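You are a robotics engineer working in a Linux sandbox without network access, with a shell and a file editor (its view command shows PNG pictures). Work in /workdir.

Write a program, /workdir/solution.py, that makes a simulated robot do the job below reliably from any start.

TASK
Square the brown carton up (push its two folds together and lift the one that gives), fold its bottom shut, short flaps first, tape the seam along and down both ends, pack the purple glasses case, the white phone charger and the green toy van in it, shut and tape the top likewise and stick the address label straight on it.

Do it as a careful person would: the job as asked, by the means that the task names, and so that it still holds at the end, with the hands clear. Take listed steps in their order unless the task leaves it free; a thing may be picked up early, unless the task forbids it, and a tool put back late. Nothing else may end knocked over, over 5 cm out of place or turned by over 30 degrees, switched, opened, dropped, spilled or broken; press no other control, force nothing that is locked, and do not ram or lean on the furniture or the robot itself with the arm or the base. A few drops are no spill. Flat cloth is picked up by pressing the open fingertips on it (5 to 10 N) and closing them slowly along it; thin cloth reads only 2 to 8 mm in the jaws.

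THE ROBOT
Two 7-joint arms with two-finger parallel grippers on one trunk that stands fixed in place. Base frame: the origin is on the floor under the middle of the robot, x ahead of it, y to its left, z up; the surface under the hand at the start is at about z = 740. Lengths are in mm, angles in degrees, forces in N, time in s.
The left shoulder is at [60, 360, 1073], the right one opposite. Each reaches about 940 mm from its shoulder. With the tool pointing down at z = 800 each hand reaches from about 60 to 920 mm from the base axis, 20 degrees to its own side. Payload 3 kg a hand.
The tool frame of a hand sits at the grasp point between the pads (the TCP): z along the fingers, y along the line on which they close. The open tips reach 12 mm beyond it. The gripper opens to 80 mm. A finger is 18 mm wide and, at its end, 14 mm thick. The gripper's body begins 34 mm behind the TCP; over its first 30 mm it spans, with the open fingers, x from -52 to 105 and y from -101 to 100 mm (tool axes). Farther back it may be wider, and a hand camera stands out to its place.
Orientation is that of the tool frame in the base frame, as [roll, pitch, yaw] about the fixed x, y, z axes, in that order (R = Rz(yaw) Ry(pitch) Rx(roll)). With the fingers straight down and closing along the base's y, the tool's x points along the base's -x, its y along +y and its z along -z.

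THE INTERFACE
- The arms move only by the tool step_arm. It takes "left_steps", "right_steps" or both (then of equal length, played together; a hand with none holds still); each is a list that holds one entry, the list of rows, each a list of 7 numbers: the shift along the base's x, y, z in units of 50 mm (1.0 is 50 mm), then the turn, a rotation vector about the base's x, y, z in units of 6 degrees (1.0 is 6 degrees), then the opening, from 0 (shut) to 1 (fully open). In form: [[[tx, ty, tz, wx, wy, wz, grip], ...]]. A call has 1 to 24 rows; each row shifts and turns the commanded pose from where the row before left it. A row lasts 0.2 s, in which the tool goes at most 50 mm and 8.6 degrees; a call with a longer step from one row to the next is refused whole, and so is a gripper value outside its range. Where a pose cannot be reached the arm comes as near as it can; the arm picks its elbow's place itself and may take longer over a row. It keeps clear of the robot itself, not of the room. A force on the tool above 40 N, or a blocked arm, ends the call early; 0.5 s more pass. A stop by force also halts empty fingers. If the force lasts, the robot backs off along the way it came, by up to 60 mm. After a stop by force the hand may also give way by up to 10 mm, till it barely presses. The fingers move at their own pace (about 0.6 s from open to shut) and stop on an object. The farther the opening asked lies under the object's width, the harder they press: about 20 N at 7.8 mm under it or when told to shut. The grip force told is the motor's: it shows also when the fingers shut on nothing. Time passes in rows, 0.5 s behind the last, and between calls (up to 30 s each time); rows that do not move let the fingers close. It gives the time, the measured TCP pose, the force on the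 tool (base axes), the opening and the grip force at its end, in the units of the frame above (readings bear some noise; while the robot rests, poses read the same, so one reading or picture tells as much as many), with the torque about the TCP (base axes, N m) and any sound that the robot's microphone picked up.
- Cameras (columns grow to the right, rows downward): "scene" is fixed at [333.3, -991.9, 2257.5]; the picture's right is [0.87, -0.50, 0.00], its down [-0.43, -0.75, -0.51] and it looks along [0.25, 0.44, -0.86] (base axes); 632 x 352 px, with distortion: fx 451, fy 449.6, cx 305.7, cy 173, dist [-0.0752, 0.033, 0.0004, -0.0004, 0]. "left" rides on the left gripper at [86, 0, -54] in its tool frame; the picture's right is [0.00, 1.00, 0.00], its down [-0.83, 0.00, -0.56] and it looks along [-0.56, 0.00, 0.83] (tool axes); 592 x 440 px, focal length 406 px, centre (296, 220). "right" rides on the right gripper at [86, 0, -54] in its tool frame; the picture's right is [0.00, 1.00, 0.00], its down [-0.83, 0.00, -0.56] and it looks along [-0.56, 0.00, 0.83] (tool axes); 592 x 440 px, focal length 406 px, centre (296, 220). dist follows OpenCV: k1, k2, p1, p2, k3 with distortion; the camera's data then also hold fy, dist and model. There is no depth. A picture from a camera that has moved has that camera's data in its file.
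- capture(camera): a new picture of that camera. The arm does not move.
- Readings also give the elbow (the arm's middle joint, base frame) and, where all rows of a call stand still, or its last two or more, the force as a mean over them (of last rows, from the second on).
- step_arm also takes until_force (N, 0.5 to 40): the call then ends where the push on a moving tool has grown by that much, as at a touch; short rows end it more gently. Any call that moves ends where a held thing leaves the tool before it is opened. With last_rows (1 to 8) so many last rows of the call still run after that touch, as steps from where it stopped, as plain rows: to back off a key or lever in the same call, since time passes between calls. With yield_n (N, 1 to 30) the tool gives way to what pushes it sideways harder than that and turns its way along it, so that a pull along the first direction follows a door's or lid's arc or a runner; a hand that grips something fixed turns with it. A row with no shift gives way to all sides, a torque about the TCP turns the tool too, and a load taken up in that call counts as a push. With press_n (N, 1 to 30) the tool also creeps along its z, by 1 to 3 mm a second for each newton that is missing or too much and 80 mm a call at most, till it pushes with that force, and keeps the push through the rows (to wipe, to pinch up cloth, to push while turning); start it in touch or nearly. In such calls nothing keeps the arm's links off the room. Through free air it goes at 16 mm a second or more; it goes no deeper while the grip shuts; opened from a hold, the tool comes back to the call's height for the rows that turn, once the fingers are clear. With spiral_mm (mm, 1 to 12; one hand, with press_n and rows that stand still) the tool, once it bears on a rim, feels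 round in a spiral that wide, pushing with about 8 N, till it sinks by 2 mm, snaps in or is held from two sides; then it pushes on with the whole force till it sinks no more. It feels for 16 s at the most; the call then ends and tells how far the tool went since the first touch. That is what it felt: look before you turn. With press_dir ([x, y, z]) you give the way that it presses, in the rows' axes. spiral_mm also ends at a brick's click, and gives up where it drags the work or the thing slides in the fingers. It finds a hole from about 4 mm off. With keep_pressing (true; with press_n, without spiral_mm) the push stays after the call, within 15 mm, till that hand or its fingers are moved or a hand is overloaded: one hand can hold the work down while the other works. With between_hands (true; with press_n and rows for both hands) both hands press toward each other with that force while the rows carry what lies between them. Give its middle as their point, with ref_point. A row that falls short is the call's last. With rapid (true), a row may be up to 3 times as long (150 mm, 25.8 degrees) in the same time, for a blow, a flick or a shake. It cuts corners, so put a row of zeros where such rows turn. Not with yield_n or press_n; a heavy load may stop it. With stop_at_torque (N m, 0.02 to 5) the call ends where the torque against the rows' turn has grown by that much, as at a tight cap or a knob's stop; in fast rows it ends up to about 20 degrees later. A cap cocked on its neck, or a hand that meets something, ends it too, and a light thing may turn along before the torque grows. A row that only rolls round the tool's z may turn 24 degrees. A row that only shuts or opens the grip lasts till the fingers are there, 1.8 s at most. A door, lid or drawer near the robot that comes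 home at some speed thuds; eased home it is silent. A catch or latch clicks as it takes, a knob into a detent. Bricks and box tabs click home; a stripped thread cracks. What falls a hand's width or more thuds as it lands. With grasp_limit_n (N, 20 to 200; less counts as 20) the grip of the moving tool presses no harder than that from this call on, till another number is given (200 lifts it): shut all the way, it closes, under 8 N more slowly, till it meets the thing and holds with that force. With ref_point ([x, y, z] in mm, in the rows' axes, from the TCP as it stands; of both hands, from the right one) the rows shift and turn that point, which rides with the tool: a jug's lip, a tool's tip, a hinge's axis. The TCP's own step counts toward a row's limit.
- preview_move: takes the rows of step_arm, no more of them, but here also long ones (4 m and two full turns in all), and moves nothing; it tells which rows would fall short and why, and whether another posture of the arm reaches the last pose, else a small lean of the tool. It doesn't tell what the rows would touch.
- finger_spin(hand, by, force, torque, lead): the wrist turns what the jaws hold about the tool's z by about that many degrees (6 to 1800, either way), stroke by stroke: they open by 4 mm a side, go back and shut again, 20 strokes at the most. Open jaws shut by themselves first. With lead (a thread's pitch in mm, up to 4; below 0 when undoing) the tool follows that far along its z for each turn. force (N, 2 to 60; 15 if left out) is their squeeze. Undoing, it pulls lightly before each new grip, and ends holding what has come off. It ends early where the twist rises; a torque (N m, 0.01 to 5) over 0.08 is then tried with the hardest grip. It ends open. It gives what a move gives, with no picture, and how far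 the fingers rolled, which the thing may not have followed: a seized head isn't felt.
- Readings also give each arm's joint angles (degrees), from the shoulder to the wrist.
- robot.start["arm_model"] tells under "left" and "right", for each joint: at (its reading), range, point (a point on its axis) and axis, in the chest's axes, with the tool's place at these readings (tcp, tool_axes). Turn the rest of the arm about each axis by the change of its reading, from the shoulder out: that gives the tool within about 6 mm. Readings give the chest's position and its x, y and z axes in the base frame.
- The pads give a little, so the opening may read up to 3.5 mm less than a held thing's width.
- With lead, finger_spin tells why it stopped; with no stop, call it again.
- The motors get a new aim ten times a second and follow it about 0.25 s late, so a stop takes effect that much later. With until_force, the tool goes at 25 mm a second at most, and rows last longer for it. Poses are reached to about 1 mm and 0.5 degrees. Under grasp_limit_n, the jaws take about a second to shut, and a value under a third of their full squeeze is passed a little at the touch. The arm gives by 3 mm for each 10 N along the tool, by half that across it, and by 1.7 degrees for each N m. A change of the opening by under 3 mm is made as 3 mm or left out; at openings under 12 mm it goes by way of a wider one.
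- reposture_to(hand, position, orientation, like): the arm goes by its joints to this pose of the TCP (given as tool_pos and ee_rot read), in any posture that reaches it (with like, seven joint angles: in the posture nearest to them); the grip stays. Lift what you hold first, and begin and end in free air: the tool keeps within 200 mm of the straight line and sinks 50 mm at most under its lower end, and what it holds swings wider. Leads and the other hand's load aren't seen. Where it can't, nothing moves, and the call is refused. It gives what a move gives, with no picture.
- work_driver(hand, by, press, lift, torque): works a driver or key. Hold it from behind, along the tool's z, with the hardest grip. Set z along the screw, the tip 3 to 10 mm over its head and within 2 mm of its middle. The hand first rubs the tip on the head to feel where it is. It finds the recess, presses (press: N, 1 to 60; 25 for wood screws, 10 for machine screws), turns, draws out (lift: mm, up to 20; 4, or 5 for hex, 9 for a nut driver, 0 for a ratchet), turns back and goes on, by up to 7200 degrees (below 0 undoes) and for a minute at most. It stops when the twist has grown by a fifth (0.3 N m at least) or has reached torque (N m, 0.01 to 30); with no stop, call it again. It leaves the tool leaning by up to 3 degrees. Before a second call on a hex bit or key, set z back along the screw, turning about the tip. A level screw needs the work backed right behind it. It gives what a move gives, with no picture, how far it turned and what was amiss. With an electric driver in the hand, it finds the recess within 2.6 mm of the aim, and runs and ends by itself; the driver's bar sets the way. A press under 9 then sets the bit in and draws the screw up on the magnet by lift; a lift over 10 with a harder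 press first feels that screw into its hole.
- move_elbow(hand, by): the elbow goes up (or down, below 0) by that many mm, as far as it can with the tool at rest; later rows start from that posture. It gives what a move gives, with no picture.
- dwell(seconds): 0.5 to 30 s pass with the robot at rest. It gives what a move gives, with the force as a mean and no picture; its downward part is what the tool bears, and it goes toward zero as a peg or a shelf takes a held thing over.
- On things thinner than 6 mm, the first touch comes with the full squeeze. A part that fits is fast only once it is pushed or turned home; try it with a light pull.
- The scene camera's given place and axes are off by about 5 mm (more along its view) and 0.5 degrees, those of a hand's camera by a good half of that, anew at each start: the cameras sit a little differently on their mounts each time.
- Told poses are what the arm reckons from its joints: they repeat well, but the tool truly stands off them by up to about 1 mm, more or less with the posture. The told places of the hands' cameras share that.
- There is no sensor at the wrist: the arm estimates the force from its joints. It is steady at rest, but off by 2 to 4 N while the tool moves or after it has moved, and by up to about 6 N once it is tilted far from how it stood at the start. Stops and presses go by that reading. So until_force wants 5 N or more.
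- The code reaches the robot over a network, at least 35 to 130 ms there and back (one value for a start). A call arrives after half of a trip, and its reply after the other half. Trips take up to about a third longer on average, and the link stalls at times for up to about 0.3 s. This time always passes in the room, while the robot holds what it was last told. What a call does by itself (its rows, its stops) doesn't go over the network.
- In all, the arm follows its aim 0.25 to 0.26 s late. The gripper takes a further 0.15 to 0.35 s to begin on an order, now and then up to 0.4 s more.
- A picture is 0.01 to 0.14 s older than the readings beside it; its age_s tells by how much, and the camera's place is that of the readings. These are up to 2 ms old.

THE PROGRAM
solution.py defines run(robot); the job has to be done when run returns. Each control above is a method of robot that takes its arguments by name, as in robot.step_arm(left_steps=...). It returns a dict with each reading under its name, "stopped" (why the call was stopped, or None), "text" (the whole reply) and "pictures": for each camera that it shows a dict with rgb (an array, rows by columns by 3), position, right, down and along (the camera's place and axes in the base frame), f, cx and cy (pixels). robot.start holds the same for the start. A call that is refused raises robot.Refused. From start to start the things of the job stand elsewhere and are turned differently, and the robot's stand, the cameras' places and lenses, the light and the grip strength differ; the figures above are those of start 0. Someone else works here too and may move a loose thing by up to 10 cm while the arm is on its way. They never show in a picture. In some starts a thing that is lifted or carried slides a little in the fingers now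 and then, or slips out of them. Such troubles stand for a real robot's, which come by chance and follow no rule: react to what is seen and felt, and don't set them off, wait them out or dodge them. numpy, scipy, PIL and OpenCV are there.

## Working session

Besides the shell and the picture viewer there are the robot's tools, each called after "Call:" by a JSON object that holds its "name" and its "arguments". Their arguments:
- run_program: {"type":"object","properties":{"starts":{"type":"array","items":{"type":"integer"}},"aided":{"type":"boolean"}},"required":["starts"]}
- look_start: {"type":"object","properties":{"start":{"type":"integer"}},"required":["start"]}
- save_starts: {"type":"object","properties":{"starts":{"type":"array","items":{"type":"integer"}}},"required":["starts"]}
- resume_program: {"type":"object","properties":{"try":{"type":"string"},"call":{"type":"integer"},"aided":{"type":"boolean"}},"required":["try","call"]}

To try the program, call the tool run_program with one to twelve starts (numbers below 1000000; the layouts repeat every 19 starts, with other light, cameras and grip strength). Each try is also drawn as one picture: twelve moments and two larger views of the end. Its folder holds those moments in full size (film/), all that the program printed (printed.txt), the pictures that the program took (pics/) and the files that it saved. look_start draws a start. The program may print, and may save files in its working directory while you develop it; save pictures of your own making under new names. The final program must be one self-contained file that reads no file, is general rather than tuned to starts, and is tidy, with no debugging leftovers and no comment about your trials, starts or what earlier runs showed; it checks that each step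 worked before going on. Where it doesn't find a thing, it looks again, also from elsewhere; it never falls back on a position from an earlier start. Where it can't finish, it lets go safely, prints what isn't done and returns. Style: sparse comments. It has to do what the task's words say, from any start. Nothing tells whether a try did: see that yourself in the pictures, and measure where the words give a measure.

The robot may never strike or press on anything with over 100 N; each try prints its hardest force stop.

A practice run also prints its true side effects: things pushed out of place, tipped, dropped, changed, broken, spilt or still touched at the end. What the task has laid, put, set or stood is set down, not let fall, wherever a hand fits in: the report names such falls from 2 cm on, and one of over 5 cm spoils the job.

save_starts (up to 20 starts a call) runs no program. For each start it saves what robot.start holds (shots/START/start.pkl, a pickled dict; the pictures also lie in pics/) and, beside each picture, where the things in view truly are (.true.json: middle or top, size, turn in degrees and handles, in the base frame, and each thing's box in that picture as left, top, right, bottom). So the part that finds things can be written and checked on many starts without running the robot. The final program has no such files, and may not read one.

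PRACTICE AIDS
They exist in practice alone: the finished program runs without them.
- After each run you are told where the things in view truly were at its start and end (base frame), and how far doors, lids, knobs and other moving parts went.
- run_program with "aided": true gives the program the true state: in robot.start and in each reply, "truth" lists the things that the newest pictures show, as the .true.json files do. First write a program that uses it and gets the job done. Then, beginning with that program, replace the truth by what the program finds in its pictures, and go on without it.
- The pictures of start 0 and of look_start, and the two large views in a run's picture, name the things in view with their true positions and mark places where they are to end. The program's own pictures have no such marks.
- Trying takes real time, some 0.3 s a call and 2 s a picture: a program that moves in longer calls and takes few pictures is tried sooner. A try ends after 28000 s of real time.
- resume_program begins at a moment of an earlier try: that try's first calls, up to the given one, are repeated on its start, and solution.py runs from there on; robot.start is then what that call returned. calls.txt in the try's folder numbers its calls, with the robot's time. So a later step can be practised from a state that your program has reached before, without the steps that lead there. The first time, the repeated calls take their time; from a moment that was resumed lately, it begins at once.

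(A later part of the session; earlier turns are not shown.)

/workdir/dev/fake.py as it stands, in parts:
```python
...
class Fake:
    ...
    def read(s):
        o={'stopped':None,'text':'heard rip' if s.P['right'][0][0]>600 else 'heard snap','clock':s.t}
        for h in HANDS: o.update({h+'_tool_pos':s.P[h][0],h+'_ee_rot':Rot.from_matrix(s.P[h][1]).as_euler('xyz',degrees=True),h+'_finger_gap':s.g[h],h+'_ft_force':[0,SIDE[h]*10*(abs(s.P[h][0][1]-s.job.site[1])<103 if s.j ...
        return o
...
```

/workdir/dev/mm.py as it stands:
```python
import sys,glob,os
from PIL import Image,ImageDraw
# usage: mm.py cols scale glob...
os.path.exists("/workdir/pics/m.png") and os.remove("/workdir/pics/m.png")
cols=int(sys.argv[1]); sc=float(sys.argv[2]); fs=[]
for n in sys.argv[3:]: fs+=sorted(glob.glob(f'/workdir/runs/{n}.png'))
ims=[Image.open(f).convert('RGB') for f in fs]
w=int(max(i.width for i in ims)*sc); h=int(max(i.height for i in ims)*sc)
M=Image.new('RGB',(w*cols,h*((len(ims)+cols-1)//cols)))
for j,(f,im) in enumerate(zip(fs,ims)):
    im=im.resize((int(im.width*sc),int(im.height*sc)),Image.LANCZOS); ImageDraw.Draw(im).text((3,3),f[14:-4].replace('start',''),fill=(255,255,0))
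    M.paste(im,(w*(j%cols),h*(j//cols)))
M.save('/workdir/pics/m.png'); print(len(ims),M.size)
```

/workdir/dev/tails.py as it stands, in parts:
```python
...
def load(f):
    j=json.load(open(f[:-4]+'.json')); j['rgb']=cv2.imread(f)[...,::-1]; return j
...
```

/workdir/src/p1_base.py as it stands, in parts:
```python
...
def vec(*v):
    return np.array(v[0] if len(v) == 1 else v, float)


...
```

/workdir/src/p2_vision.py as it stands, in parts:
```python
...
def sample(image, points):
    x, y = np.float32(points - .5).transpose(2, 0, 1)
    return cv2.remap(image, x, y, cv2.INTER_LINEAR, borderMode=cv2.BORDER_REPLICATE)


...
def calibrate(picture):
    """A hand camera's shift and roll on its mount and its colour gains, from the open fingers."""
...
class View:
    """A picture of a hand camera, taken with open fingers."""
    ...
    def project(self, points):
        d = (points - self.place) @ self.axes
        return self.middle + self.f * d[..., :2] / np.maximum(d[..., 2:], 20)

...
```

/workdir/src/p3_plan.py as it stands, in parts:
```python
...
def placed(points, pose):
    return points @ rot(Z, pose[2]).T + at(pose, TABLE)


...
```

Call:
{"name": "resume_program", "arguments": {"try": "048_start119", "call": 88, "aided": true}}

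```text
start 119: the program ran to its end; ended at 667 s after 229 calls; force stops 0; side effects: none; picture: runs/049_start119/film.png
truly, at the start (base frame, mm): brown carton middle [735.0, -185.0, 742.0], turned -90.0 degrees; purple glasses case middle [750.0, 209.0, 758.0], turned 165.0 degrees; brown carton inside top [690.0, -185.0, 828.0], turned -90.0 degrees; white phone charger middle [586.0, 60.0, 754.0], turned -84.0 degrees; green toy van middle [751.0, -32.0, 759.0], turned 0.0 degrees; address label middle [875.0, 55.0, 815.0], turned -90.0 degrees; brown carton back bottom flap middle [641.0, -355.0, 752.0], turned to 0.0 degrees (shut 90.0, open 0.0); brown carton right bottom flap middle [645.0, -390.0, 745.0], turned to -0.0 degrees (shut 90.0, open 0.0); brown carton front bottom flap middle [641.0, -185.0, 742.0], turned to 0.0 degrees (shut 90.0, open 0.0); label feeder middle [901.0, 55.0, 777.0], turned -90.0 degrees; brown carton back wall middle [735.0, -355.0, 752.0], turned to 178.0 degrees (shut 90.0, open 0.0); brown carton left bottom flap middle [645.0, -150.0, 749.0], turned to 0.0 degrees (shut 90.0, open 0.0); brown carton right wall middle [735.0, -390.0, 745.0], turned to 2.0 degrees (shut 90.0, open 0.0); brown carton left wall middle [735.0, -150.0, 749.0], turned to 2.0 degrees (shut 90.0, open 0.0); brown carton back top flap middle [829.0, -355.0, 752.0], turned to 0.0 degrees (shut 90.0, open 0.0); brown carton right top flap middle [825.0, -390.0, 745.0], turned to -0.0 degrees (shut 90.0, open 0.0)
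truly, at the end (base frame, mm): brown carton middle [652.0, -222.0, 876.0], turned 0.0 degrees; purple glasses case middle [750.0, 209.0, 758.0], turned 165.0 degrees; brown carton inside top [652.0, -136.0, 921.0], turned 0.0 degrees; green toy van middle [829.0, 320.0, 759.0], turned 0.0 degrees; address label middle [875.0, 55.0, 815.0], turned -90.0 degrees; brown carton back bottom flap middle [656.0, -92.0, 927.0], turned to 90.2 degrees (shut 90.0, open 0.0); brown carton back wall middle [656.0, -49.0, 876.0], turned to 91.4 degrees (shut 90.0, open 0.0); brown carton front bottom flap middle [652.0, -179.0, 927.0], turned to 90.1 degrees (shut 90.0, open 0.0); brown carton left wall middle [532.0, -136.0, 876.0], turned to 88.6 degrees (shut 90.0, open 0.0); brown carton right bottom flap middle [733.0, -135.0, 923.0], turned to 90.0 degrees (shut 90.0, open 0.0)
truly, parts that move: brown carton back bottom flap turns from 90 (shut) to 0 (open) degrees: 0 at the start, -11.7 to 90.3 on the way, 90.2 at the end; brown carton right bottom flap turns from 90 (shut) to 0 (open) degrees: -0 at the start, -31.2 to 162.9 on the way, 90 at the end; brown carton front bottom flap turns from 90 (shut) to 0 (open) degrees: 0 at the start, -0.5 to 90.3 on the way, 90.1 at the end; brown carton back wall turns from 90 (shut) to 0 (open) degrees: 178 at the start, 46.6 to 178 on the way, 91.4 at the end; brown carton left bottom flap turns from 90 (shut) to 0 (open) degrees: 0 at the start, -57.7 to 159.9 on the way, 90 at the end; brown carton right wall turns from 90 (shut) to 0 (open) degrees: 2 at the start, 2 to 133.4 on the way, 88.6 at the end; brown carton left wall turns from 90 (shut) to 0 (open) degrees: 2 at the start, 2 to 133.4 on the way, 88.6 at the end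; brown carton back top flap turns from 90 (shut) to 0 (open) degrees: 0 at the start, -0.5 to 3.4 on the way, 0.1 at the end
FAILED tape_bottom the tape does not run down both ends
FAILED tape_bottom the tape was not cut
FAILED tape_bottom the tape was not cut
FAILED tape_bottom the tape was not cut
```

```bash
cd /workdir; dev/lg 049_start119 tape_bottom | cut -c1-170 | head -100
```

```text
# 049_start119
== tape_bottom
89 t205 look_from:54 L 620,20,1167 F1,1,0 g80.0/0 R 624,-281,1167 F0,0,-1 g80.0/0 |bbf53 fbf48 @650,-133,927 bf0 
   see carton 0.94 [ 652.7 -130.6   -0.6   54.4   46.3] true |bbf53 fbf48 @650,-133,927 bf0 0.2s
92 t208 tape:494 L 572,-128,1026 F1,1,0 g80.0/0 R 623,-411,1167 F1,1,-1 g80.0/0 |bbf53 fbf48 @650,-133,927 bf0 
93 t211 tape:495 L 572,-130,941 F-2,0,13 g78.7/0 | @650,-133,927 bf0 
94 t212 tape:496 L 572,-130,941 F-2,0,15 g78.7/0 | @650,-133,927 bf0 
95 t212 tape:496 L 572,-130,941 F-2,0,15 g78.7/0 | @650,-133,927 bf0 
96 t216 look_from:54 R 706,-621,941 F0,1,-1 g80.0/0 | @650,-133,927 bf0 
   see tape gun 0.90 [ 781.6 -580.2    9.5] true ([749.0, -596.0, 769.0], 10.0, 0) 0.0s
98 t217 grip_gun:443 R 720,-618,829 F-1,1,0 g49.9/0 | @650,-133,927 bf0 
99 t220 take:124 R 715,-619,770 F-1,1,1 g49.9/0 | @650,-133,927 bf0 
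100 t223 take:125 R 715,-619,770 F0,0,3 g22.0/22 | @650,-133,927 bf0 
101 t224 take:129 R 715,-619,770 F-2,1,2 g22.0/22 | @650,-133,927 bf0 
   gun 82 0.248
103 t228 take_gun:469 R 621,-539,952 F0,4,-4 g22.0/22 | @650,-133,927 bf0 
104 t233 tape:501 R 851,-168,1064 F-8,0,-4 g22.0/22 | @650,-134,927 bf0 
105 t234 tape:501 R 850,-133,1055 F-7,0,-3 g22.0/22 | @650,-134,927 bf0 
   gun 83 0.238
107 t235 tape:509 R 849,-132,1053 F-7,0,-2 g22.0/22 | @650,-134,927 bf0 
108 t238 tape:510 R 835,-133,1080 F-5,0,-4 g22.0/22 | @650,-134,927 bf0 
109 t239 tape:513 R 854,-133,1081 F-8,0,-4 g22.0/22 | @650,-134,927 bf0 
110 t240 tape:509 R 849,-133,1053 F-8,-1,-3 g22.0/22 | @650,-134,927 bf0 
111 t243 tape:510 R 831,-134,1080 F-5,-1,-4 g22.3/22 | @650,-134,927 bf0 
112 t244 tape:513 R 854,-133,1081 F-8,-1,-4 g22.0/22 | @650,-134,927 bf0 
113 t246 tape:509 R 849,-133,1052 F-8,0,-3 g22.0/23 | @650,-134,927 bf0 
114 t248 tape:510 R 828,-133,1080 F-4,-2,-4 g22.6/22 | @650,-134,927 bf0 heard: rip
115 t251 tape:516 R 821,-134,1122 F-7,0,-4 g22.0/22 | @650,-134,927 bf0 
116 t254 tape:517 R 776,-133,1124 F-7,-1,-2 g22.0/22 | @650,-134,927 bf0 
117 t256 tape:518 R 731,-132,1125 F-6,0,4 g22.0/22 | @650,-133,927 bf0 heard: snap, rip
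118 t262 tape:521 L 652,-65,948 F1,-3,1 g80.0/0 | @650,-133,927 bf0 
119 t263 tape:523 L 652,-65,944 F-1,-2,11 g80.0/0 | @650,-133,927 bf0 
120 t264 tape:524 L 652,-65,944 F-2,-1,17 g80.0/0 | @650,-133,927 bf0 
121 t264 tape:524 L 652,-65,944 F-3,0,19 g80.0/0 | @650,-134,927 bf0 
122 t270 tape:525 R 553,-130,1080 F-6,0,2 g22.0/22 | @650,-134,927 bf0 heard: rip
123 t271 tape:525 R 519,-129,1061 F-7,0,1 g22.3/22 | @650,-134,927 bf0 heard: rip
124 t274 tape:526 R 400,-128,1061 F-6,0,1 g22.3/22 | @650,-134,927 bf0 heard: rip, rip
125 t279 tape:527 R 352,-128,1006 F-10,0,-3 g22.0/22 | @650,-134,927 bf0 
126 t281 tape:529 R 359,-128,982 F-11,0,-3 g22.9/22 | @650,-134,927 bf0 heard: rip, rip
127 t283 tape:532 R 394,-129,1025 F-8,0,-4 g22.9/22 | @650,-134,927 bf0 
128 t285 tape:532 R 427,-128,1047 F-8,0,-4 g22.9/22 | @650,-134,927 bf0 
129 t287 tape:532 R 439,-128,1054 F-8,-1,-3 g22.9/22 | @650,-134,927 bf0 heard: snap
130 t288 tape:537 R 413,-128,1051 F-7,1,-3 g22.9/22 | @650,-134,927 bf0 
131 t291 tape:538 R 431,-387,1140 F-8,1,-3 g22.6/22 | @650,-134,927 bf0 
132 t294 put:139 R 726,-616,896 F0,0,-5 g22.0/22 | @650,-134,927 bf0 
133 t296 lower:115 R 715,-618,780 F1,1,-1 g22.0/22 | @650,-134,927 bf0 
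134 t297 lower:116 R 716,-619,773 F0,2,-1 g22.0/22 | @650,-133,927 bf0 TOUCH
135 t300 release:146 R 726,-616,902 F0,1,-1 g49.9/0 | @651,-134,927 bf0 
136 t302 look_from:54 R 703,-620,940 F0,2,1 g80.0/0 | @652,-134,927 bf0 
   see tape gun 0.91 [ 784.6 -579.6    9.2] true ([752.0, -595.0, 769.0], 10.0, 0) 0.0s
138 t305 release:146 L 653,-16,992 F-1,-2,0 g80.0/0 | @652,-134,927 bf0 
139 t310 look_from:54 L 503,-69,1018 F0,-1,0 g80.0/0 R 793,-231,1017 F0,0,0 g80.0/0 | @652,-134,927 bf0 
140 t312 look_from:54 L 503,-68,1018 F-1,0,-1 g80.0/0 R 802,-192,1017 F0,0,1 g80.0/0 | @652,-134,927 bf0 
   redness 0.47
   redness 0.25
   redness 0.50
   redness 0.49
FAILED the tape does not run down both ends
146 t314 release:146 R 802,-192,1077 F-1,0,-1 g80.0/0 | @652,-134,927 bf0 
147 t315 let_go:817 R 801,-191,1099 F-1,0,0 g80.0/0 | @652,-134,927 bf0 
148 t319 let_go:820 R 536,-490,1176 F0,0,0 g80.0/0 | @652,-134,927 bf0 
149 t322 release:146 L 504,-69,1078 F0,1,-2 g80.0/0 | @652,-134,927 bf0 
150 t322 let_go:817 L 504,-69,1100 F0,0,-2 g80.0/0 | @652,-134,927 bf0 
151 t324 let_go:820 L 536,169,1176 F0,0,-1 g80.0/0 | @652,-134,927 bf0 
152 t329 look_from:54 L 622,21,1167 F1,0,-1 g80.0/0 R 622,-280,1167 F1,0,0 g80.0/0 | @652,-134,927 bf0 
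   see carton 0.94 [ 653.3 -132.5   -0.1   88.9   92.3] true | @652,-134,927 bf0 0.1s
155 t333 tape:494 L 573,-131,1027 F0,-1,-1 g80.0/0 R 622,-409,1167 F1,0,0 g80.0/0 | @652,-134,927 bf0 
156 t335 tape:495 L 573,-132,941 F-2,0,12 g80.0/0 | @652,-135,927 bf0 
157 t336 tape:496 L 573,-132,941 F-3,1,15 g80.0/0 | @652,-136,927 bf0 
158 t337 tape:496 L 573,-132,941 F-3,1,15 g80.0/0 | @652,-136,927 bf0 
159 t340 look_from:54 R 706,-618,941 F0,0,0 g80.0/0 | @652,-136,927 bf0 
   see tape gun 0.92 [ 784.5 -579.4    9.3] true ([752.0, -595.0, 769.0], 10.0, 0) 0.0s
161 t342 grip_gun:443 R 720,-616,829 F-1,0,1 g49.9/0 | @652,-136,927 bf0 
162 t345 take:124 R 715,-617,770 F0,1,1 g49.9/0 | @652,-136,927 bf0 
163 t347 take:125 R 715,-617,769 F-1,1,0 g22.0/22 | @652,-136,927 bf0 
164 t348 take:129 R 715,-617,769 F1,0,0 g22.0/22 | @652,-136,927 bf0 
   gun 89 0.249
166 t352 take_gun:469 R 618,-537,952 F-1,4,-5 g22.0/22 | @652,-136,927 bf0 
167 t358 tape:501 R 849,-167,1062 F-8,0,-3 g22.0/22 | @652,-136,927 bf0 
168 t359 tape:501 R 848,-131,1056 F-8,0,-3 g22.0/22 | @652,-136,927 bf0 
   gun 88 0.238
170 t360 tape:509 R 848,-132,1053 F-7,0,-4 g22.0/22 | @652,-136,927 bf0 
171 t362 tape:510 R 834,-132,1082 F-3,0,-4 g22.3/22 | @652,-136,927 bf0 
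172 t363 tape:513 R 852,-131,1081 F-7,-1,-3 g22.0/22 | @652,-136,927 bf0 
173 t365 tape:509 R 848,-132,1052 F-8,0,-3 g22.0/22 | @652,-136,927 bf0 
174 t367 tape:510 R 831,-132,1080 F-4,0,-4 g22.9/22 | @652,-136,927 bf0 
175 t369 tape:513 R 853,-131,1081 F-8,0,-3 g22.0/22 | @652,-136,927 bf0 
176 t370 tape:509 R 848,-132,1053 F-8,-1,-3 g22.0/22 | @652,-136,927 bf0 
177 t373 tape:510 R 826,-132,1081 F-4,0,-4 g23.2/22 | @652,-136,927 bf0 heard: rip
178 t375 tape:516 R 820,-132,1122 F-6,0,-3 g22.0/22 | @652,-136,927 bf0 
179 t378 tape:517 R 774,-131,1129 F-5,-1,9 g22.0/22 | @652,-136,927 bf0 heard: snap, rip
180 t380 tape:518 R 730,-131,1130 F-4,0,9 g22.0/22 | @652,-136,927 bf0 heard: rip
181 t386 tape:521 L 653,-66,948 F0,-4,0 g80.0/0 | @652,-134,927 bf0 
182 t387 tape:523 L 655,-67,944 F0,-3,11 g80.0/0 | @652,-134,927 bf0 
183 t388 tape:524 L 655,-67,944 F0,-3,16 g80.0/0 | @652,-134,927 bf0 
184 t389 tape:524 L 655,-67,944 F0,-3,16 g80.0/0 | @652,-134,927 bf0 
185 t394 tape:525 R 552,-132,1080 F-8,0,3 g22.6/22 | @652,-134,927 bf0 heard: rip
186 t396 tape:525 R 518,-132,1062 F-7,-1,3 g22.6/22 | @652,-134,927 bf0 heard: rip
187 t399 tape:526 R 398,-131,1061 F-6,0,2 g22.6/22 | @652,-134,927 bf0 heard: rip, rip
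188 t404 tape:527 R 350,-132,1006 F-10,0,-3 g22.0/22 | @652,-134,927 bf0 
```

```bash
cd /workdir; dev/lg 049_start119 tape_bottom | cut -c1-150 | sed -n '100,400p' | grep -e 'tape:5[0-3]' -e FAILED -e put_back | sed 's/|.*bf-*[0-9]* *//' | head -75; ls runs/049_start119/*.png | tr '\n' ' ' | sed 's#runs/049_start119/##g'
```

```text
188 t404 tape:527 R 350,-132,1006 F-10,0,-3 g22.0/22 
189 t405 tape:529 R 358,-131,982 F-12,0,-2 g23.2/22 heard: rip, rip
190 t408 tape:532 R 392,-132,1025 F-8,0,-3 g23.2/22 
191 t410 tape:532 R 426,-132,1047 F-8,0,-4 g23.2/22 
192 t412 tape:532 R 438,-132,1055 F-7,0,-3 g23.2/22 
193 t413 tape:532 R 451,-132,1061 F-9,0,-3 g23.2/22 
194 t414 tape:532 R 461,-131,1065 F-7,-1,-3 g23.2/23 
FAILED the tape was not cut
198 t418 put_back:791 R 461,-389,1126 F-7,1,-4 g22.6/22 heard: snap
224 t473 tape:501 R 848,-133,1057 F-7,-1,-3 g22.0/22 
226 t474 tape:509 R 848,-133,1054 F-7,0,-3 g22.0/23 
227 t477 tape:510 R 835,-134,1082 F-4,-1,-4 g22.3/22 
228 t478 tape:513 R 852,-133,1082 F-9,0,-4 g22.0/22 
229 t480 tape:509 R 847,-133,1054 F-7,-2,-2 g22.0/22 
230 t482 tape:510 R 830,-132,1082 F-4,-2,-4 g22.9/22 
231 t483 tape:513 R 852,-132,1082 F-7,-1,-3 g22.0/22 
232 t485 tape:509 R 848,-133,1054 F-7,-1,-3 g22.0/22 
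233 t487 tape:510 R 826,-134,1082 F-4,-1,-5 g23.2/22 heard: rip
234 t490 tape:516 R 820,-133,1123 F-7,-1,-3 g22.0/22 
235 t493 tape:517 R 775,-134,1128 F-5,0,5 g22.0/22 heard: snap, rip
236 t495 tape:518 R 731,-133,1128 F-5,-1,6 g22.0/22 heard: rip, rip
237 t501 tape:521 L 653,-70,948 F-1,-2,0 g80.0/0 
238 t502 tape:523 L 654,-69,944 F-3,-2,9 g80.0/0 
239 t503 tape:524 L 654,-69,944 F-4,-2,17 g80.0/0 
240 t503 tape:524 L 654,-69,944 F-5,-2,19 g80.0/0 
241 t509 tape:525 R 552,-133,1081 F-6,0,2 g22.3/22 heard: rip, rip
242 t511 tape:525 R 518,-133,1062 F-8,-1,2 g22.3/22 heard: rip
243 t514 tape:526 R 399,-132,1061 F-6,0,1 g22.3/22 heard: rip, rip
244 t519 tape:527 R 352,-132,1007 F-11,-1,-2 g22.0/22 
245 t521 tape:529 R 358,-131,983 F-11,1,-2 g22.9/23 heard: rip, rip
246 t523 tape:532 R 394,-132,1025 F-7,-1,-4 g23.2/22 
247 t525 tape:532 R 426,-132,1048 F-9,1,-3 g23.2/22 
248 t527 tape:532 R 439,-132,1056 F-8,0,-4 g23.2/22 
249 t528 tape:532 R 452,-132,1062 F-8,0,-3 g23.2/22 
250 t529 tape:532 R 462,-132,1066 F-8,0,-4 g23.2/22 
FAILED the tape was not cut
254 t533 put_back:791 R 462,-392,1126 F-7,0,-4 g22.6/22 heard: snap
280 t589 tape:501 R 849,-133,1058 F-7,0,-3 g22.0/22 
282 t590 tape:509 R 849,-133,1055 F-6,-1,-3 g22.0/22 
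283 t593 tape:510 R 836,-134,1084 F-4,0,-4 g22.3/22 
284 t594 tape:513 R 853,-133,1083 F-7,0,-3 g22.0/22 
285 t595 tape:509 R 849,-134,1055 F-7,-1,-3 g22.0/22 
286 t598 tape:510 R 831,-134,1083 F-4,0,-3 g22.9/22 heard: rip
287 t601 tape:516 R 821,-134,1124 F-7,0,-3 g22.0/22 
288 t604 tape:517 R 776,-134,1128 F-6,0,2 g22.0/22 heard: snap, rip
289 t606 tape:518 R 731,-133,1129 F-6,0,6 g22.0/22 heard: rip
290 t611 tape:521 L 655,-68,948 F-1,0,-1 g80.0/0 
291 t612 tape:523 L 656,-68,944 F-3,-1,9 g80.0/0 
292 t613 tape:524 L 656,-68,944 F-4,-1,17 g80.0/0 
293 t614 tape:524 L 656,-68,944 F-5,0,19 g80.0/0 
294 t619 tape:525 R 553,-133,1083 F-6,0,3 g22.3/23 heard: rip
295 t621 tape:525 R 518,-134,1064 F-6,0,3 g22.3/22 heard: rip
296 t624 tape:526 R 400,-133,1064 F-5,-2,2 g22.3/22 heard: rip, rip
297 t629 tape:527 R 352,-132,1009 F-9,0,-2 g22.0/23 
298 t630 tape:529 R 358,-132,985 F-11,-1,-2 g22.9/22 heard: rip, rip
299 t633 tape:532 R 394,-133,1028 F-8,0,-4 g23.2/22 
300 t635 tape:532 R 427,-133,1049 F-8,0,-4 g23.2/22 
301 t636 tape:532 R 439,-133,1058 F-9,0,-4 g23.2/22 
302 t638 tape:532 R 452,-132,1064 F-8,-1,-2 g23.2/22 
303 t638 tape:532 R 462,-132,1068 F-8,0,-3 g23.2/22 
FAILED the tape was not cut
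307 t643 put_back:791 R 463,-390,1128 F-8,-1,-3 g22.6/22 heard: snap
film.png v090l.png v091r.png v097r.png v102r.png v106r.png v137r.png v141l.png v142r.png v143s.png v144l.png v145r.png v153l.png v154r.png v160r.png v165r.png v169r.png v195s.png v196l.png v197r.png v210l.png v211r.png v217r.png v222r.png v225r.png v251s.png v252l.png v253r.png v266l.png v267r.png v273r.png v278r.png v281r.png v304s.png v305l.png v306r.png 
```

```bash
cd /workdir; python3 dev/mm.py 3 0.8 '049_start119/v141l' '049_start119/v142r' '049_start119/v102r' '049_start119/v106r' '049_start119/v153l' '049_start119/v154r'
```

```text
6 (1419, 704)
```

View /workdir/pics/m.png

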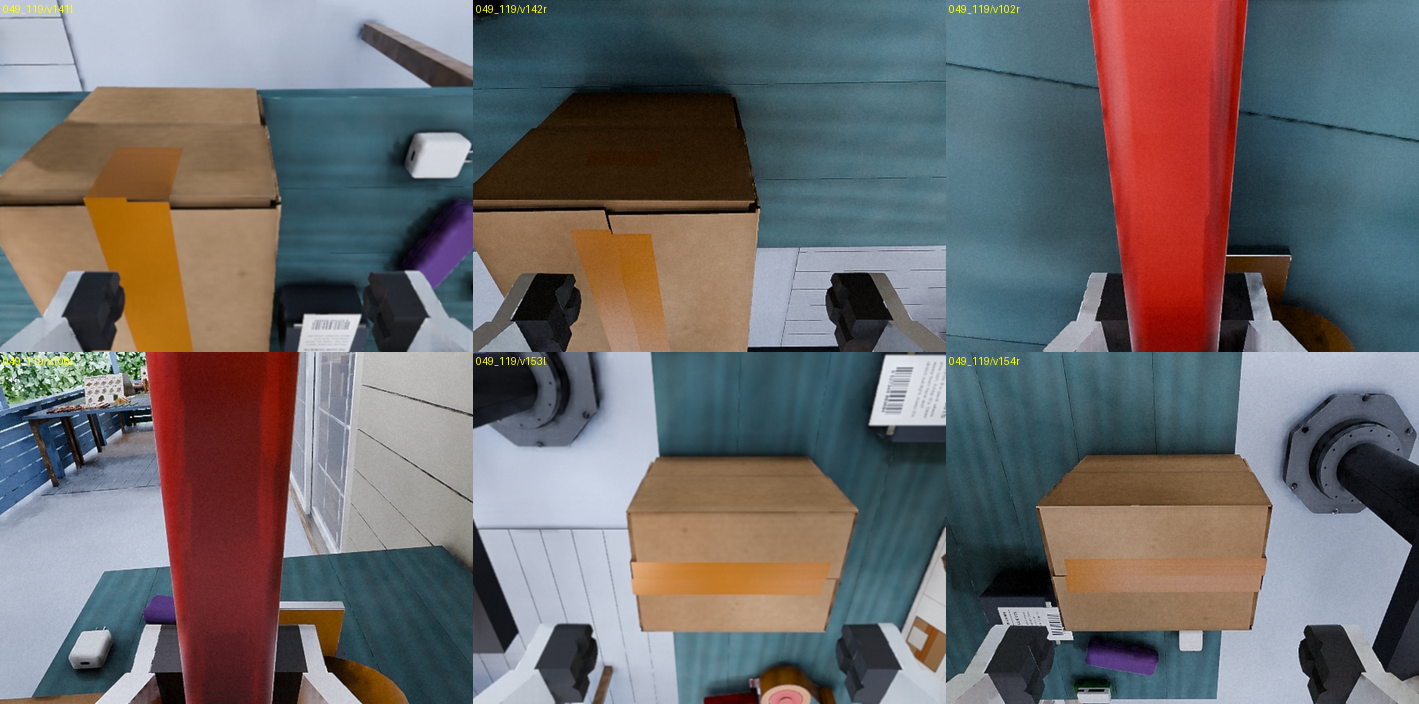

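```bash
cd /workdir
cat > dev/t_gunpic.py <<'E'
import sys,json
for f in('p1_base','p2_vision','p3_plan','p4_job'): exec(open(f'/workdir/src/{f}.py').read())
out=[]
for name,pose,z in (('048_start118/v003r',(892.5,-612,10),50),('048_start118/v003r',(892.5,-612,10),3),('048_start125/v003r',(846,-485,10),50),('048_start125/v003r',(846,-485,10),3)):
    j=json.load(open(f'/workdir/runs/{name}.json')); j['rgb']=cv2.imread(f'/workdir/runs/{name}.png')[...,::-1].copy()
    v=View(j,calibrate(j)); s=2.2
    X_,Y_=np.meshgrid(np.arange(-100,150,1/s),np.arange(70,-100,-1/s)); P=placed(np.stack([X_,Y_,0*X_+z],-1).reshape(-1,3),vec(pose)).reshape(*X_.shape,3)
    im=sample(np.float32(j['rgb']),v.project(P)); im=np.uint8(np.clip(im*1.3,0,255)).copy()
    for x in range(-100,150,50): cv2.line(im,(int((x+100)*s),0),(int((x+100)*s),999),(255,255,255),1)
    for y in range(-50,70,50): cv2.line(im,(0,int((70-y)*s)),(999,int((70-y)*s)),(255,255,255),1)
    cv2.circle(im,(int(207.5*s),int(131*s)),int(12*s),(0,255,0),1)
    out.append(im)
cv2.imwrite('/workdir/pics/m.png',np.vstack([np.hstack(out[:2]),np.hstack(out[2:])])[...,::-1])
E
python3 dev/t_gunpic.py; ls runs | grep -e ^00 -e ^02 | tr '\n' ' '
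```

```text
002_start9 003_start9 004_start9 005_start9 006_start2 007_start2 008_start2 009_start2 020_start9 021_start9 022_start9 023_start9 024_start9 025_start9 026_start9 027_start9 028_start9 029_start9 
```

View /workdir/pics/m.png

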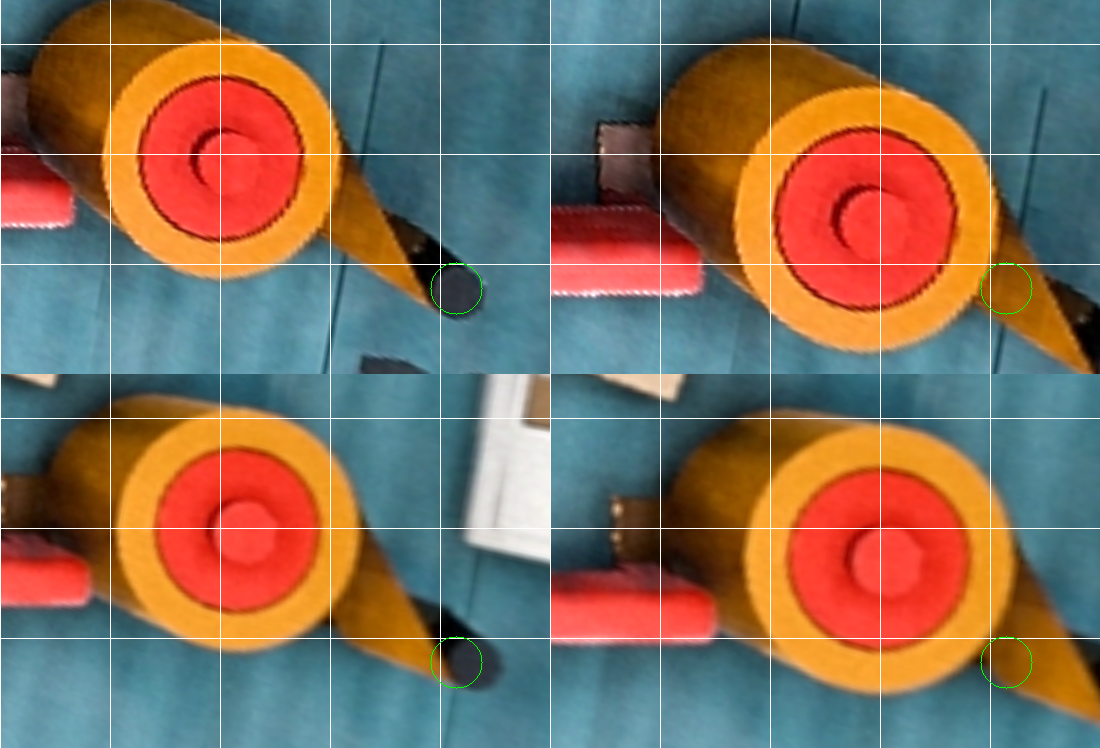

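```bash
cd /workdir; ls runs/049_start119/film runs/03[0-4]*/ | head -60 | tr '\n' ' '; grep -h 'snap' runs/047*/log.txt runs/048*/log.txt | cut -c1-60 | head -40;  python3 dev/mm.py 2 1 '049_start119/v195s' '049_start119/v196l' '048_start116/v145s' '048_start116/v146l'
```

```text
runs/030_start9/: calls.txt film.png log.txt printed.txt solution.py  runs/031_start9/: a2.json a2.png a3.json a3.png a4.json a4.png a5.json a5.png calls.txt film.png log.txt printed.txt solution.py  runs/032_start9/: a0.json a0.png a1.json a1.png a2.json a2.png calls.txt film.png log.txt printed.txt solution.py  runs/033_start9/: a0.json a0.png a1.json a1.png a2.json a2.png calls.txt film.png log.txt printed.txt solution.py  runs/034_start9/: a3.json a3.png a4.json a4.png a5.json a5.png calls.txt film.png log.txt printed.txt solution.py 124 t272 tape:464 R 411,-132,1042 F-4,3,-4 g22 | @644,-132,9
307 t631 tape:443 R 824,-130,987 F3,1,-3 g22 |btf90 ftf90 lt
319 t667 tape:464 R 413,-128,959 F-7,0,-5 g22 |btf90 ftf90 l
111 t255 tape:464 R 416,-125,1042 F-6,-3,-5 g22 | @644,-129,
271 t573 tape:443 R 821,-130,987 F3,-4,-2 g22 |btf90 ftf90 l
282 t607 tape:464 R 378,-129,932 F-6,-1,-1 g22 |btf90 ftf90 
284 t613 tape:470 R 336,-388,1023 F-3,-3,-2 g22 |btf90 ftf90
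120 t272 tape:464 R 417,-129,1042 F-5,1,-3 g22 | @646,-130,9
267 t563 tape:443 R 823,-128,987 F7,3,-7 g22 |btf90 ftf90 lt
279 t598 tape:464 R 412,-133,958 F-3,2,-6 g22 |btf90 ftf90 l
107 t253 tape:464 R 447,-93,1042 F-4,1,-5 g22 | @677,-130,92
148 t349 tape:464 R 453,-98,1044 F-2,2,-5 g22 | @680,-130,92
314 t691 tape:443 R 850,-164,988 F5,0,-7 g22 |btf90 ftf90 lt
324 t723 tape:461 R 378,-86,886 F-7,2,-5 g22 |btf90 ftf90 lt
325 t726 tape:464 R 414,-91,932 F-2,-0,-6 g22 |btf90 ftf90 l
354 t786 tape:443 R 855,-153,987 F6,0,-5 g22 |btf90 ftf90 lt
365 t822 tape:464 R 417,-88,932 F-3,-0,-5 g22 |btf90 ftf90 l
122 t281 tape:464 R 417,-198,1043 F-3,0,-3 g22 | @646,-204,9
280 t595 tape:443 R 824,-204,987 F5,1,-3 g22 |btf90 ftf90 lt
292 t631 tape:464 R 414,-204,958 F-4,0,-4 g22 |btf90 ftf90 l
179 t366 tape:508 R 436,-133,1054 F-5,-1,-4 g21.9/40 q-14,-8
366 t735 let_go:793 R 536,-490,1176 F1,0,0 g56.7/0 q-17,-12,
120 t269 let_go:793 R 536,-490,1175 F1,2,2 g57.6/0 q-16,-12,
163 t346 tape:508 R 426,-171,1047 F-3,-0,-5 g22.2/34 q-73,-2
361 t732 tape:508 R 422,-168,963 F-3,-0,-3 g22.2/34 q-38,9,3
148 t314 tape:508 R 423,-131,1046 F-3,0,-4 g22.1/43 q-62,-19
121 t268 tape:508 R 424,-174,1045 F0,3,-2 g22.2/34 q-113,23,
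289 t605 tape:508 R 423,-175,962 F-2,2,-2 g22.2/35 q-85,39,7
124 t269 tape:508 R 421,-131,1046 F-3,0,-6 g22.1/42 q-61,-20
121 t271 let_go:793 R 536,-490,1176 F1,2,-0 g57.8/0 q-17,-12
4 (1264, 880)
```

View /workdir/pics/m.png

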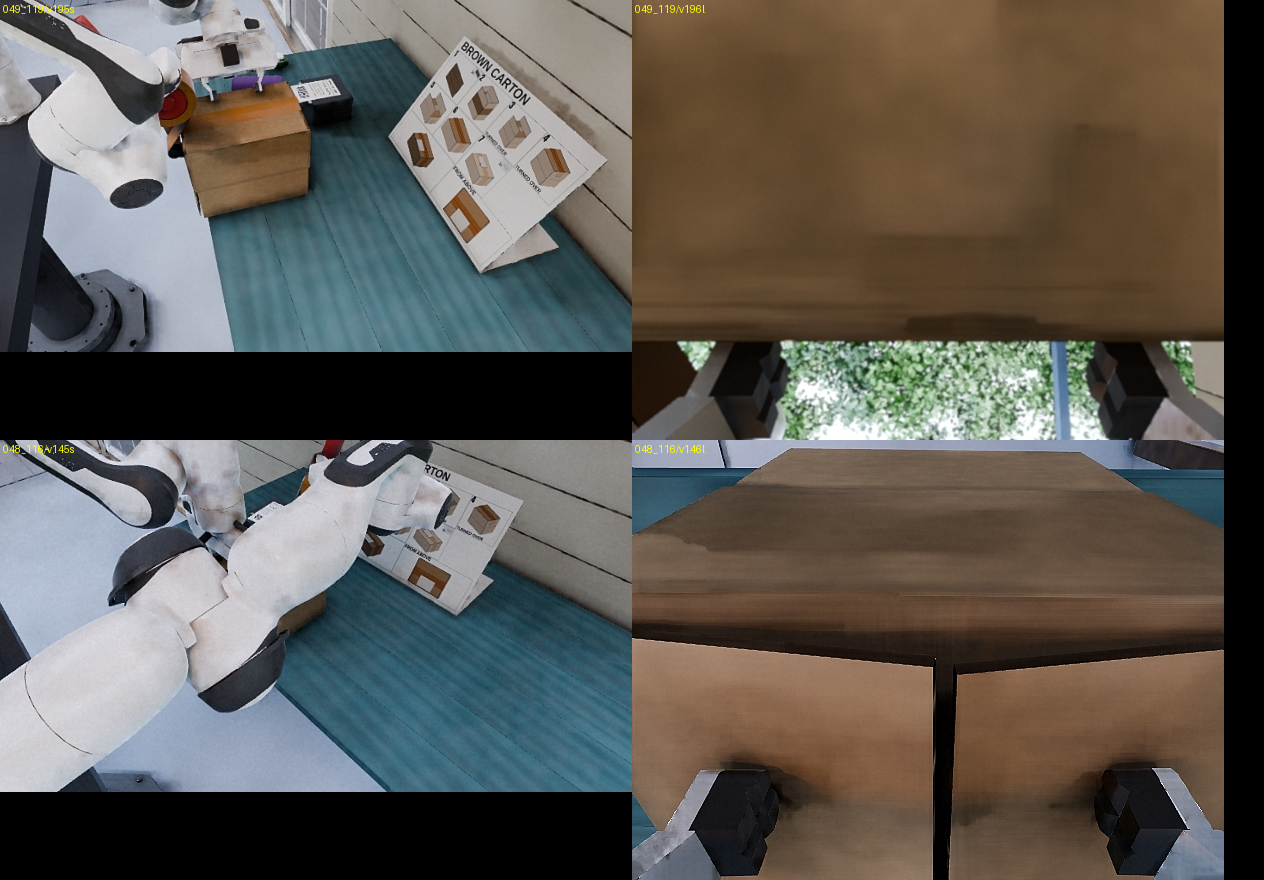

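```bash
cd /workdir; wc -l src/*.py
```

```text
   87 src/dbg.py
   14 src/mk.py
  211 src/p1_base.py
  274 src/p2_vision.py
  154 src/p3_plan.py
  843 src/p4_job.py
 1583 total
```

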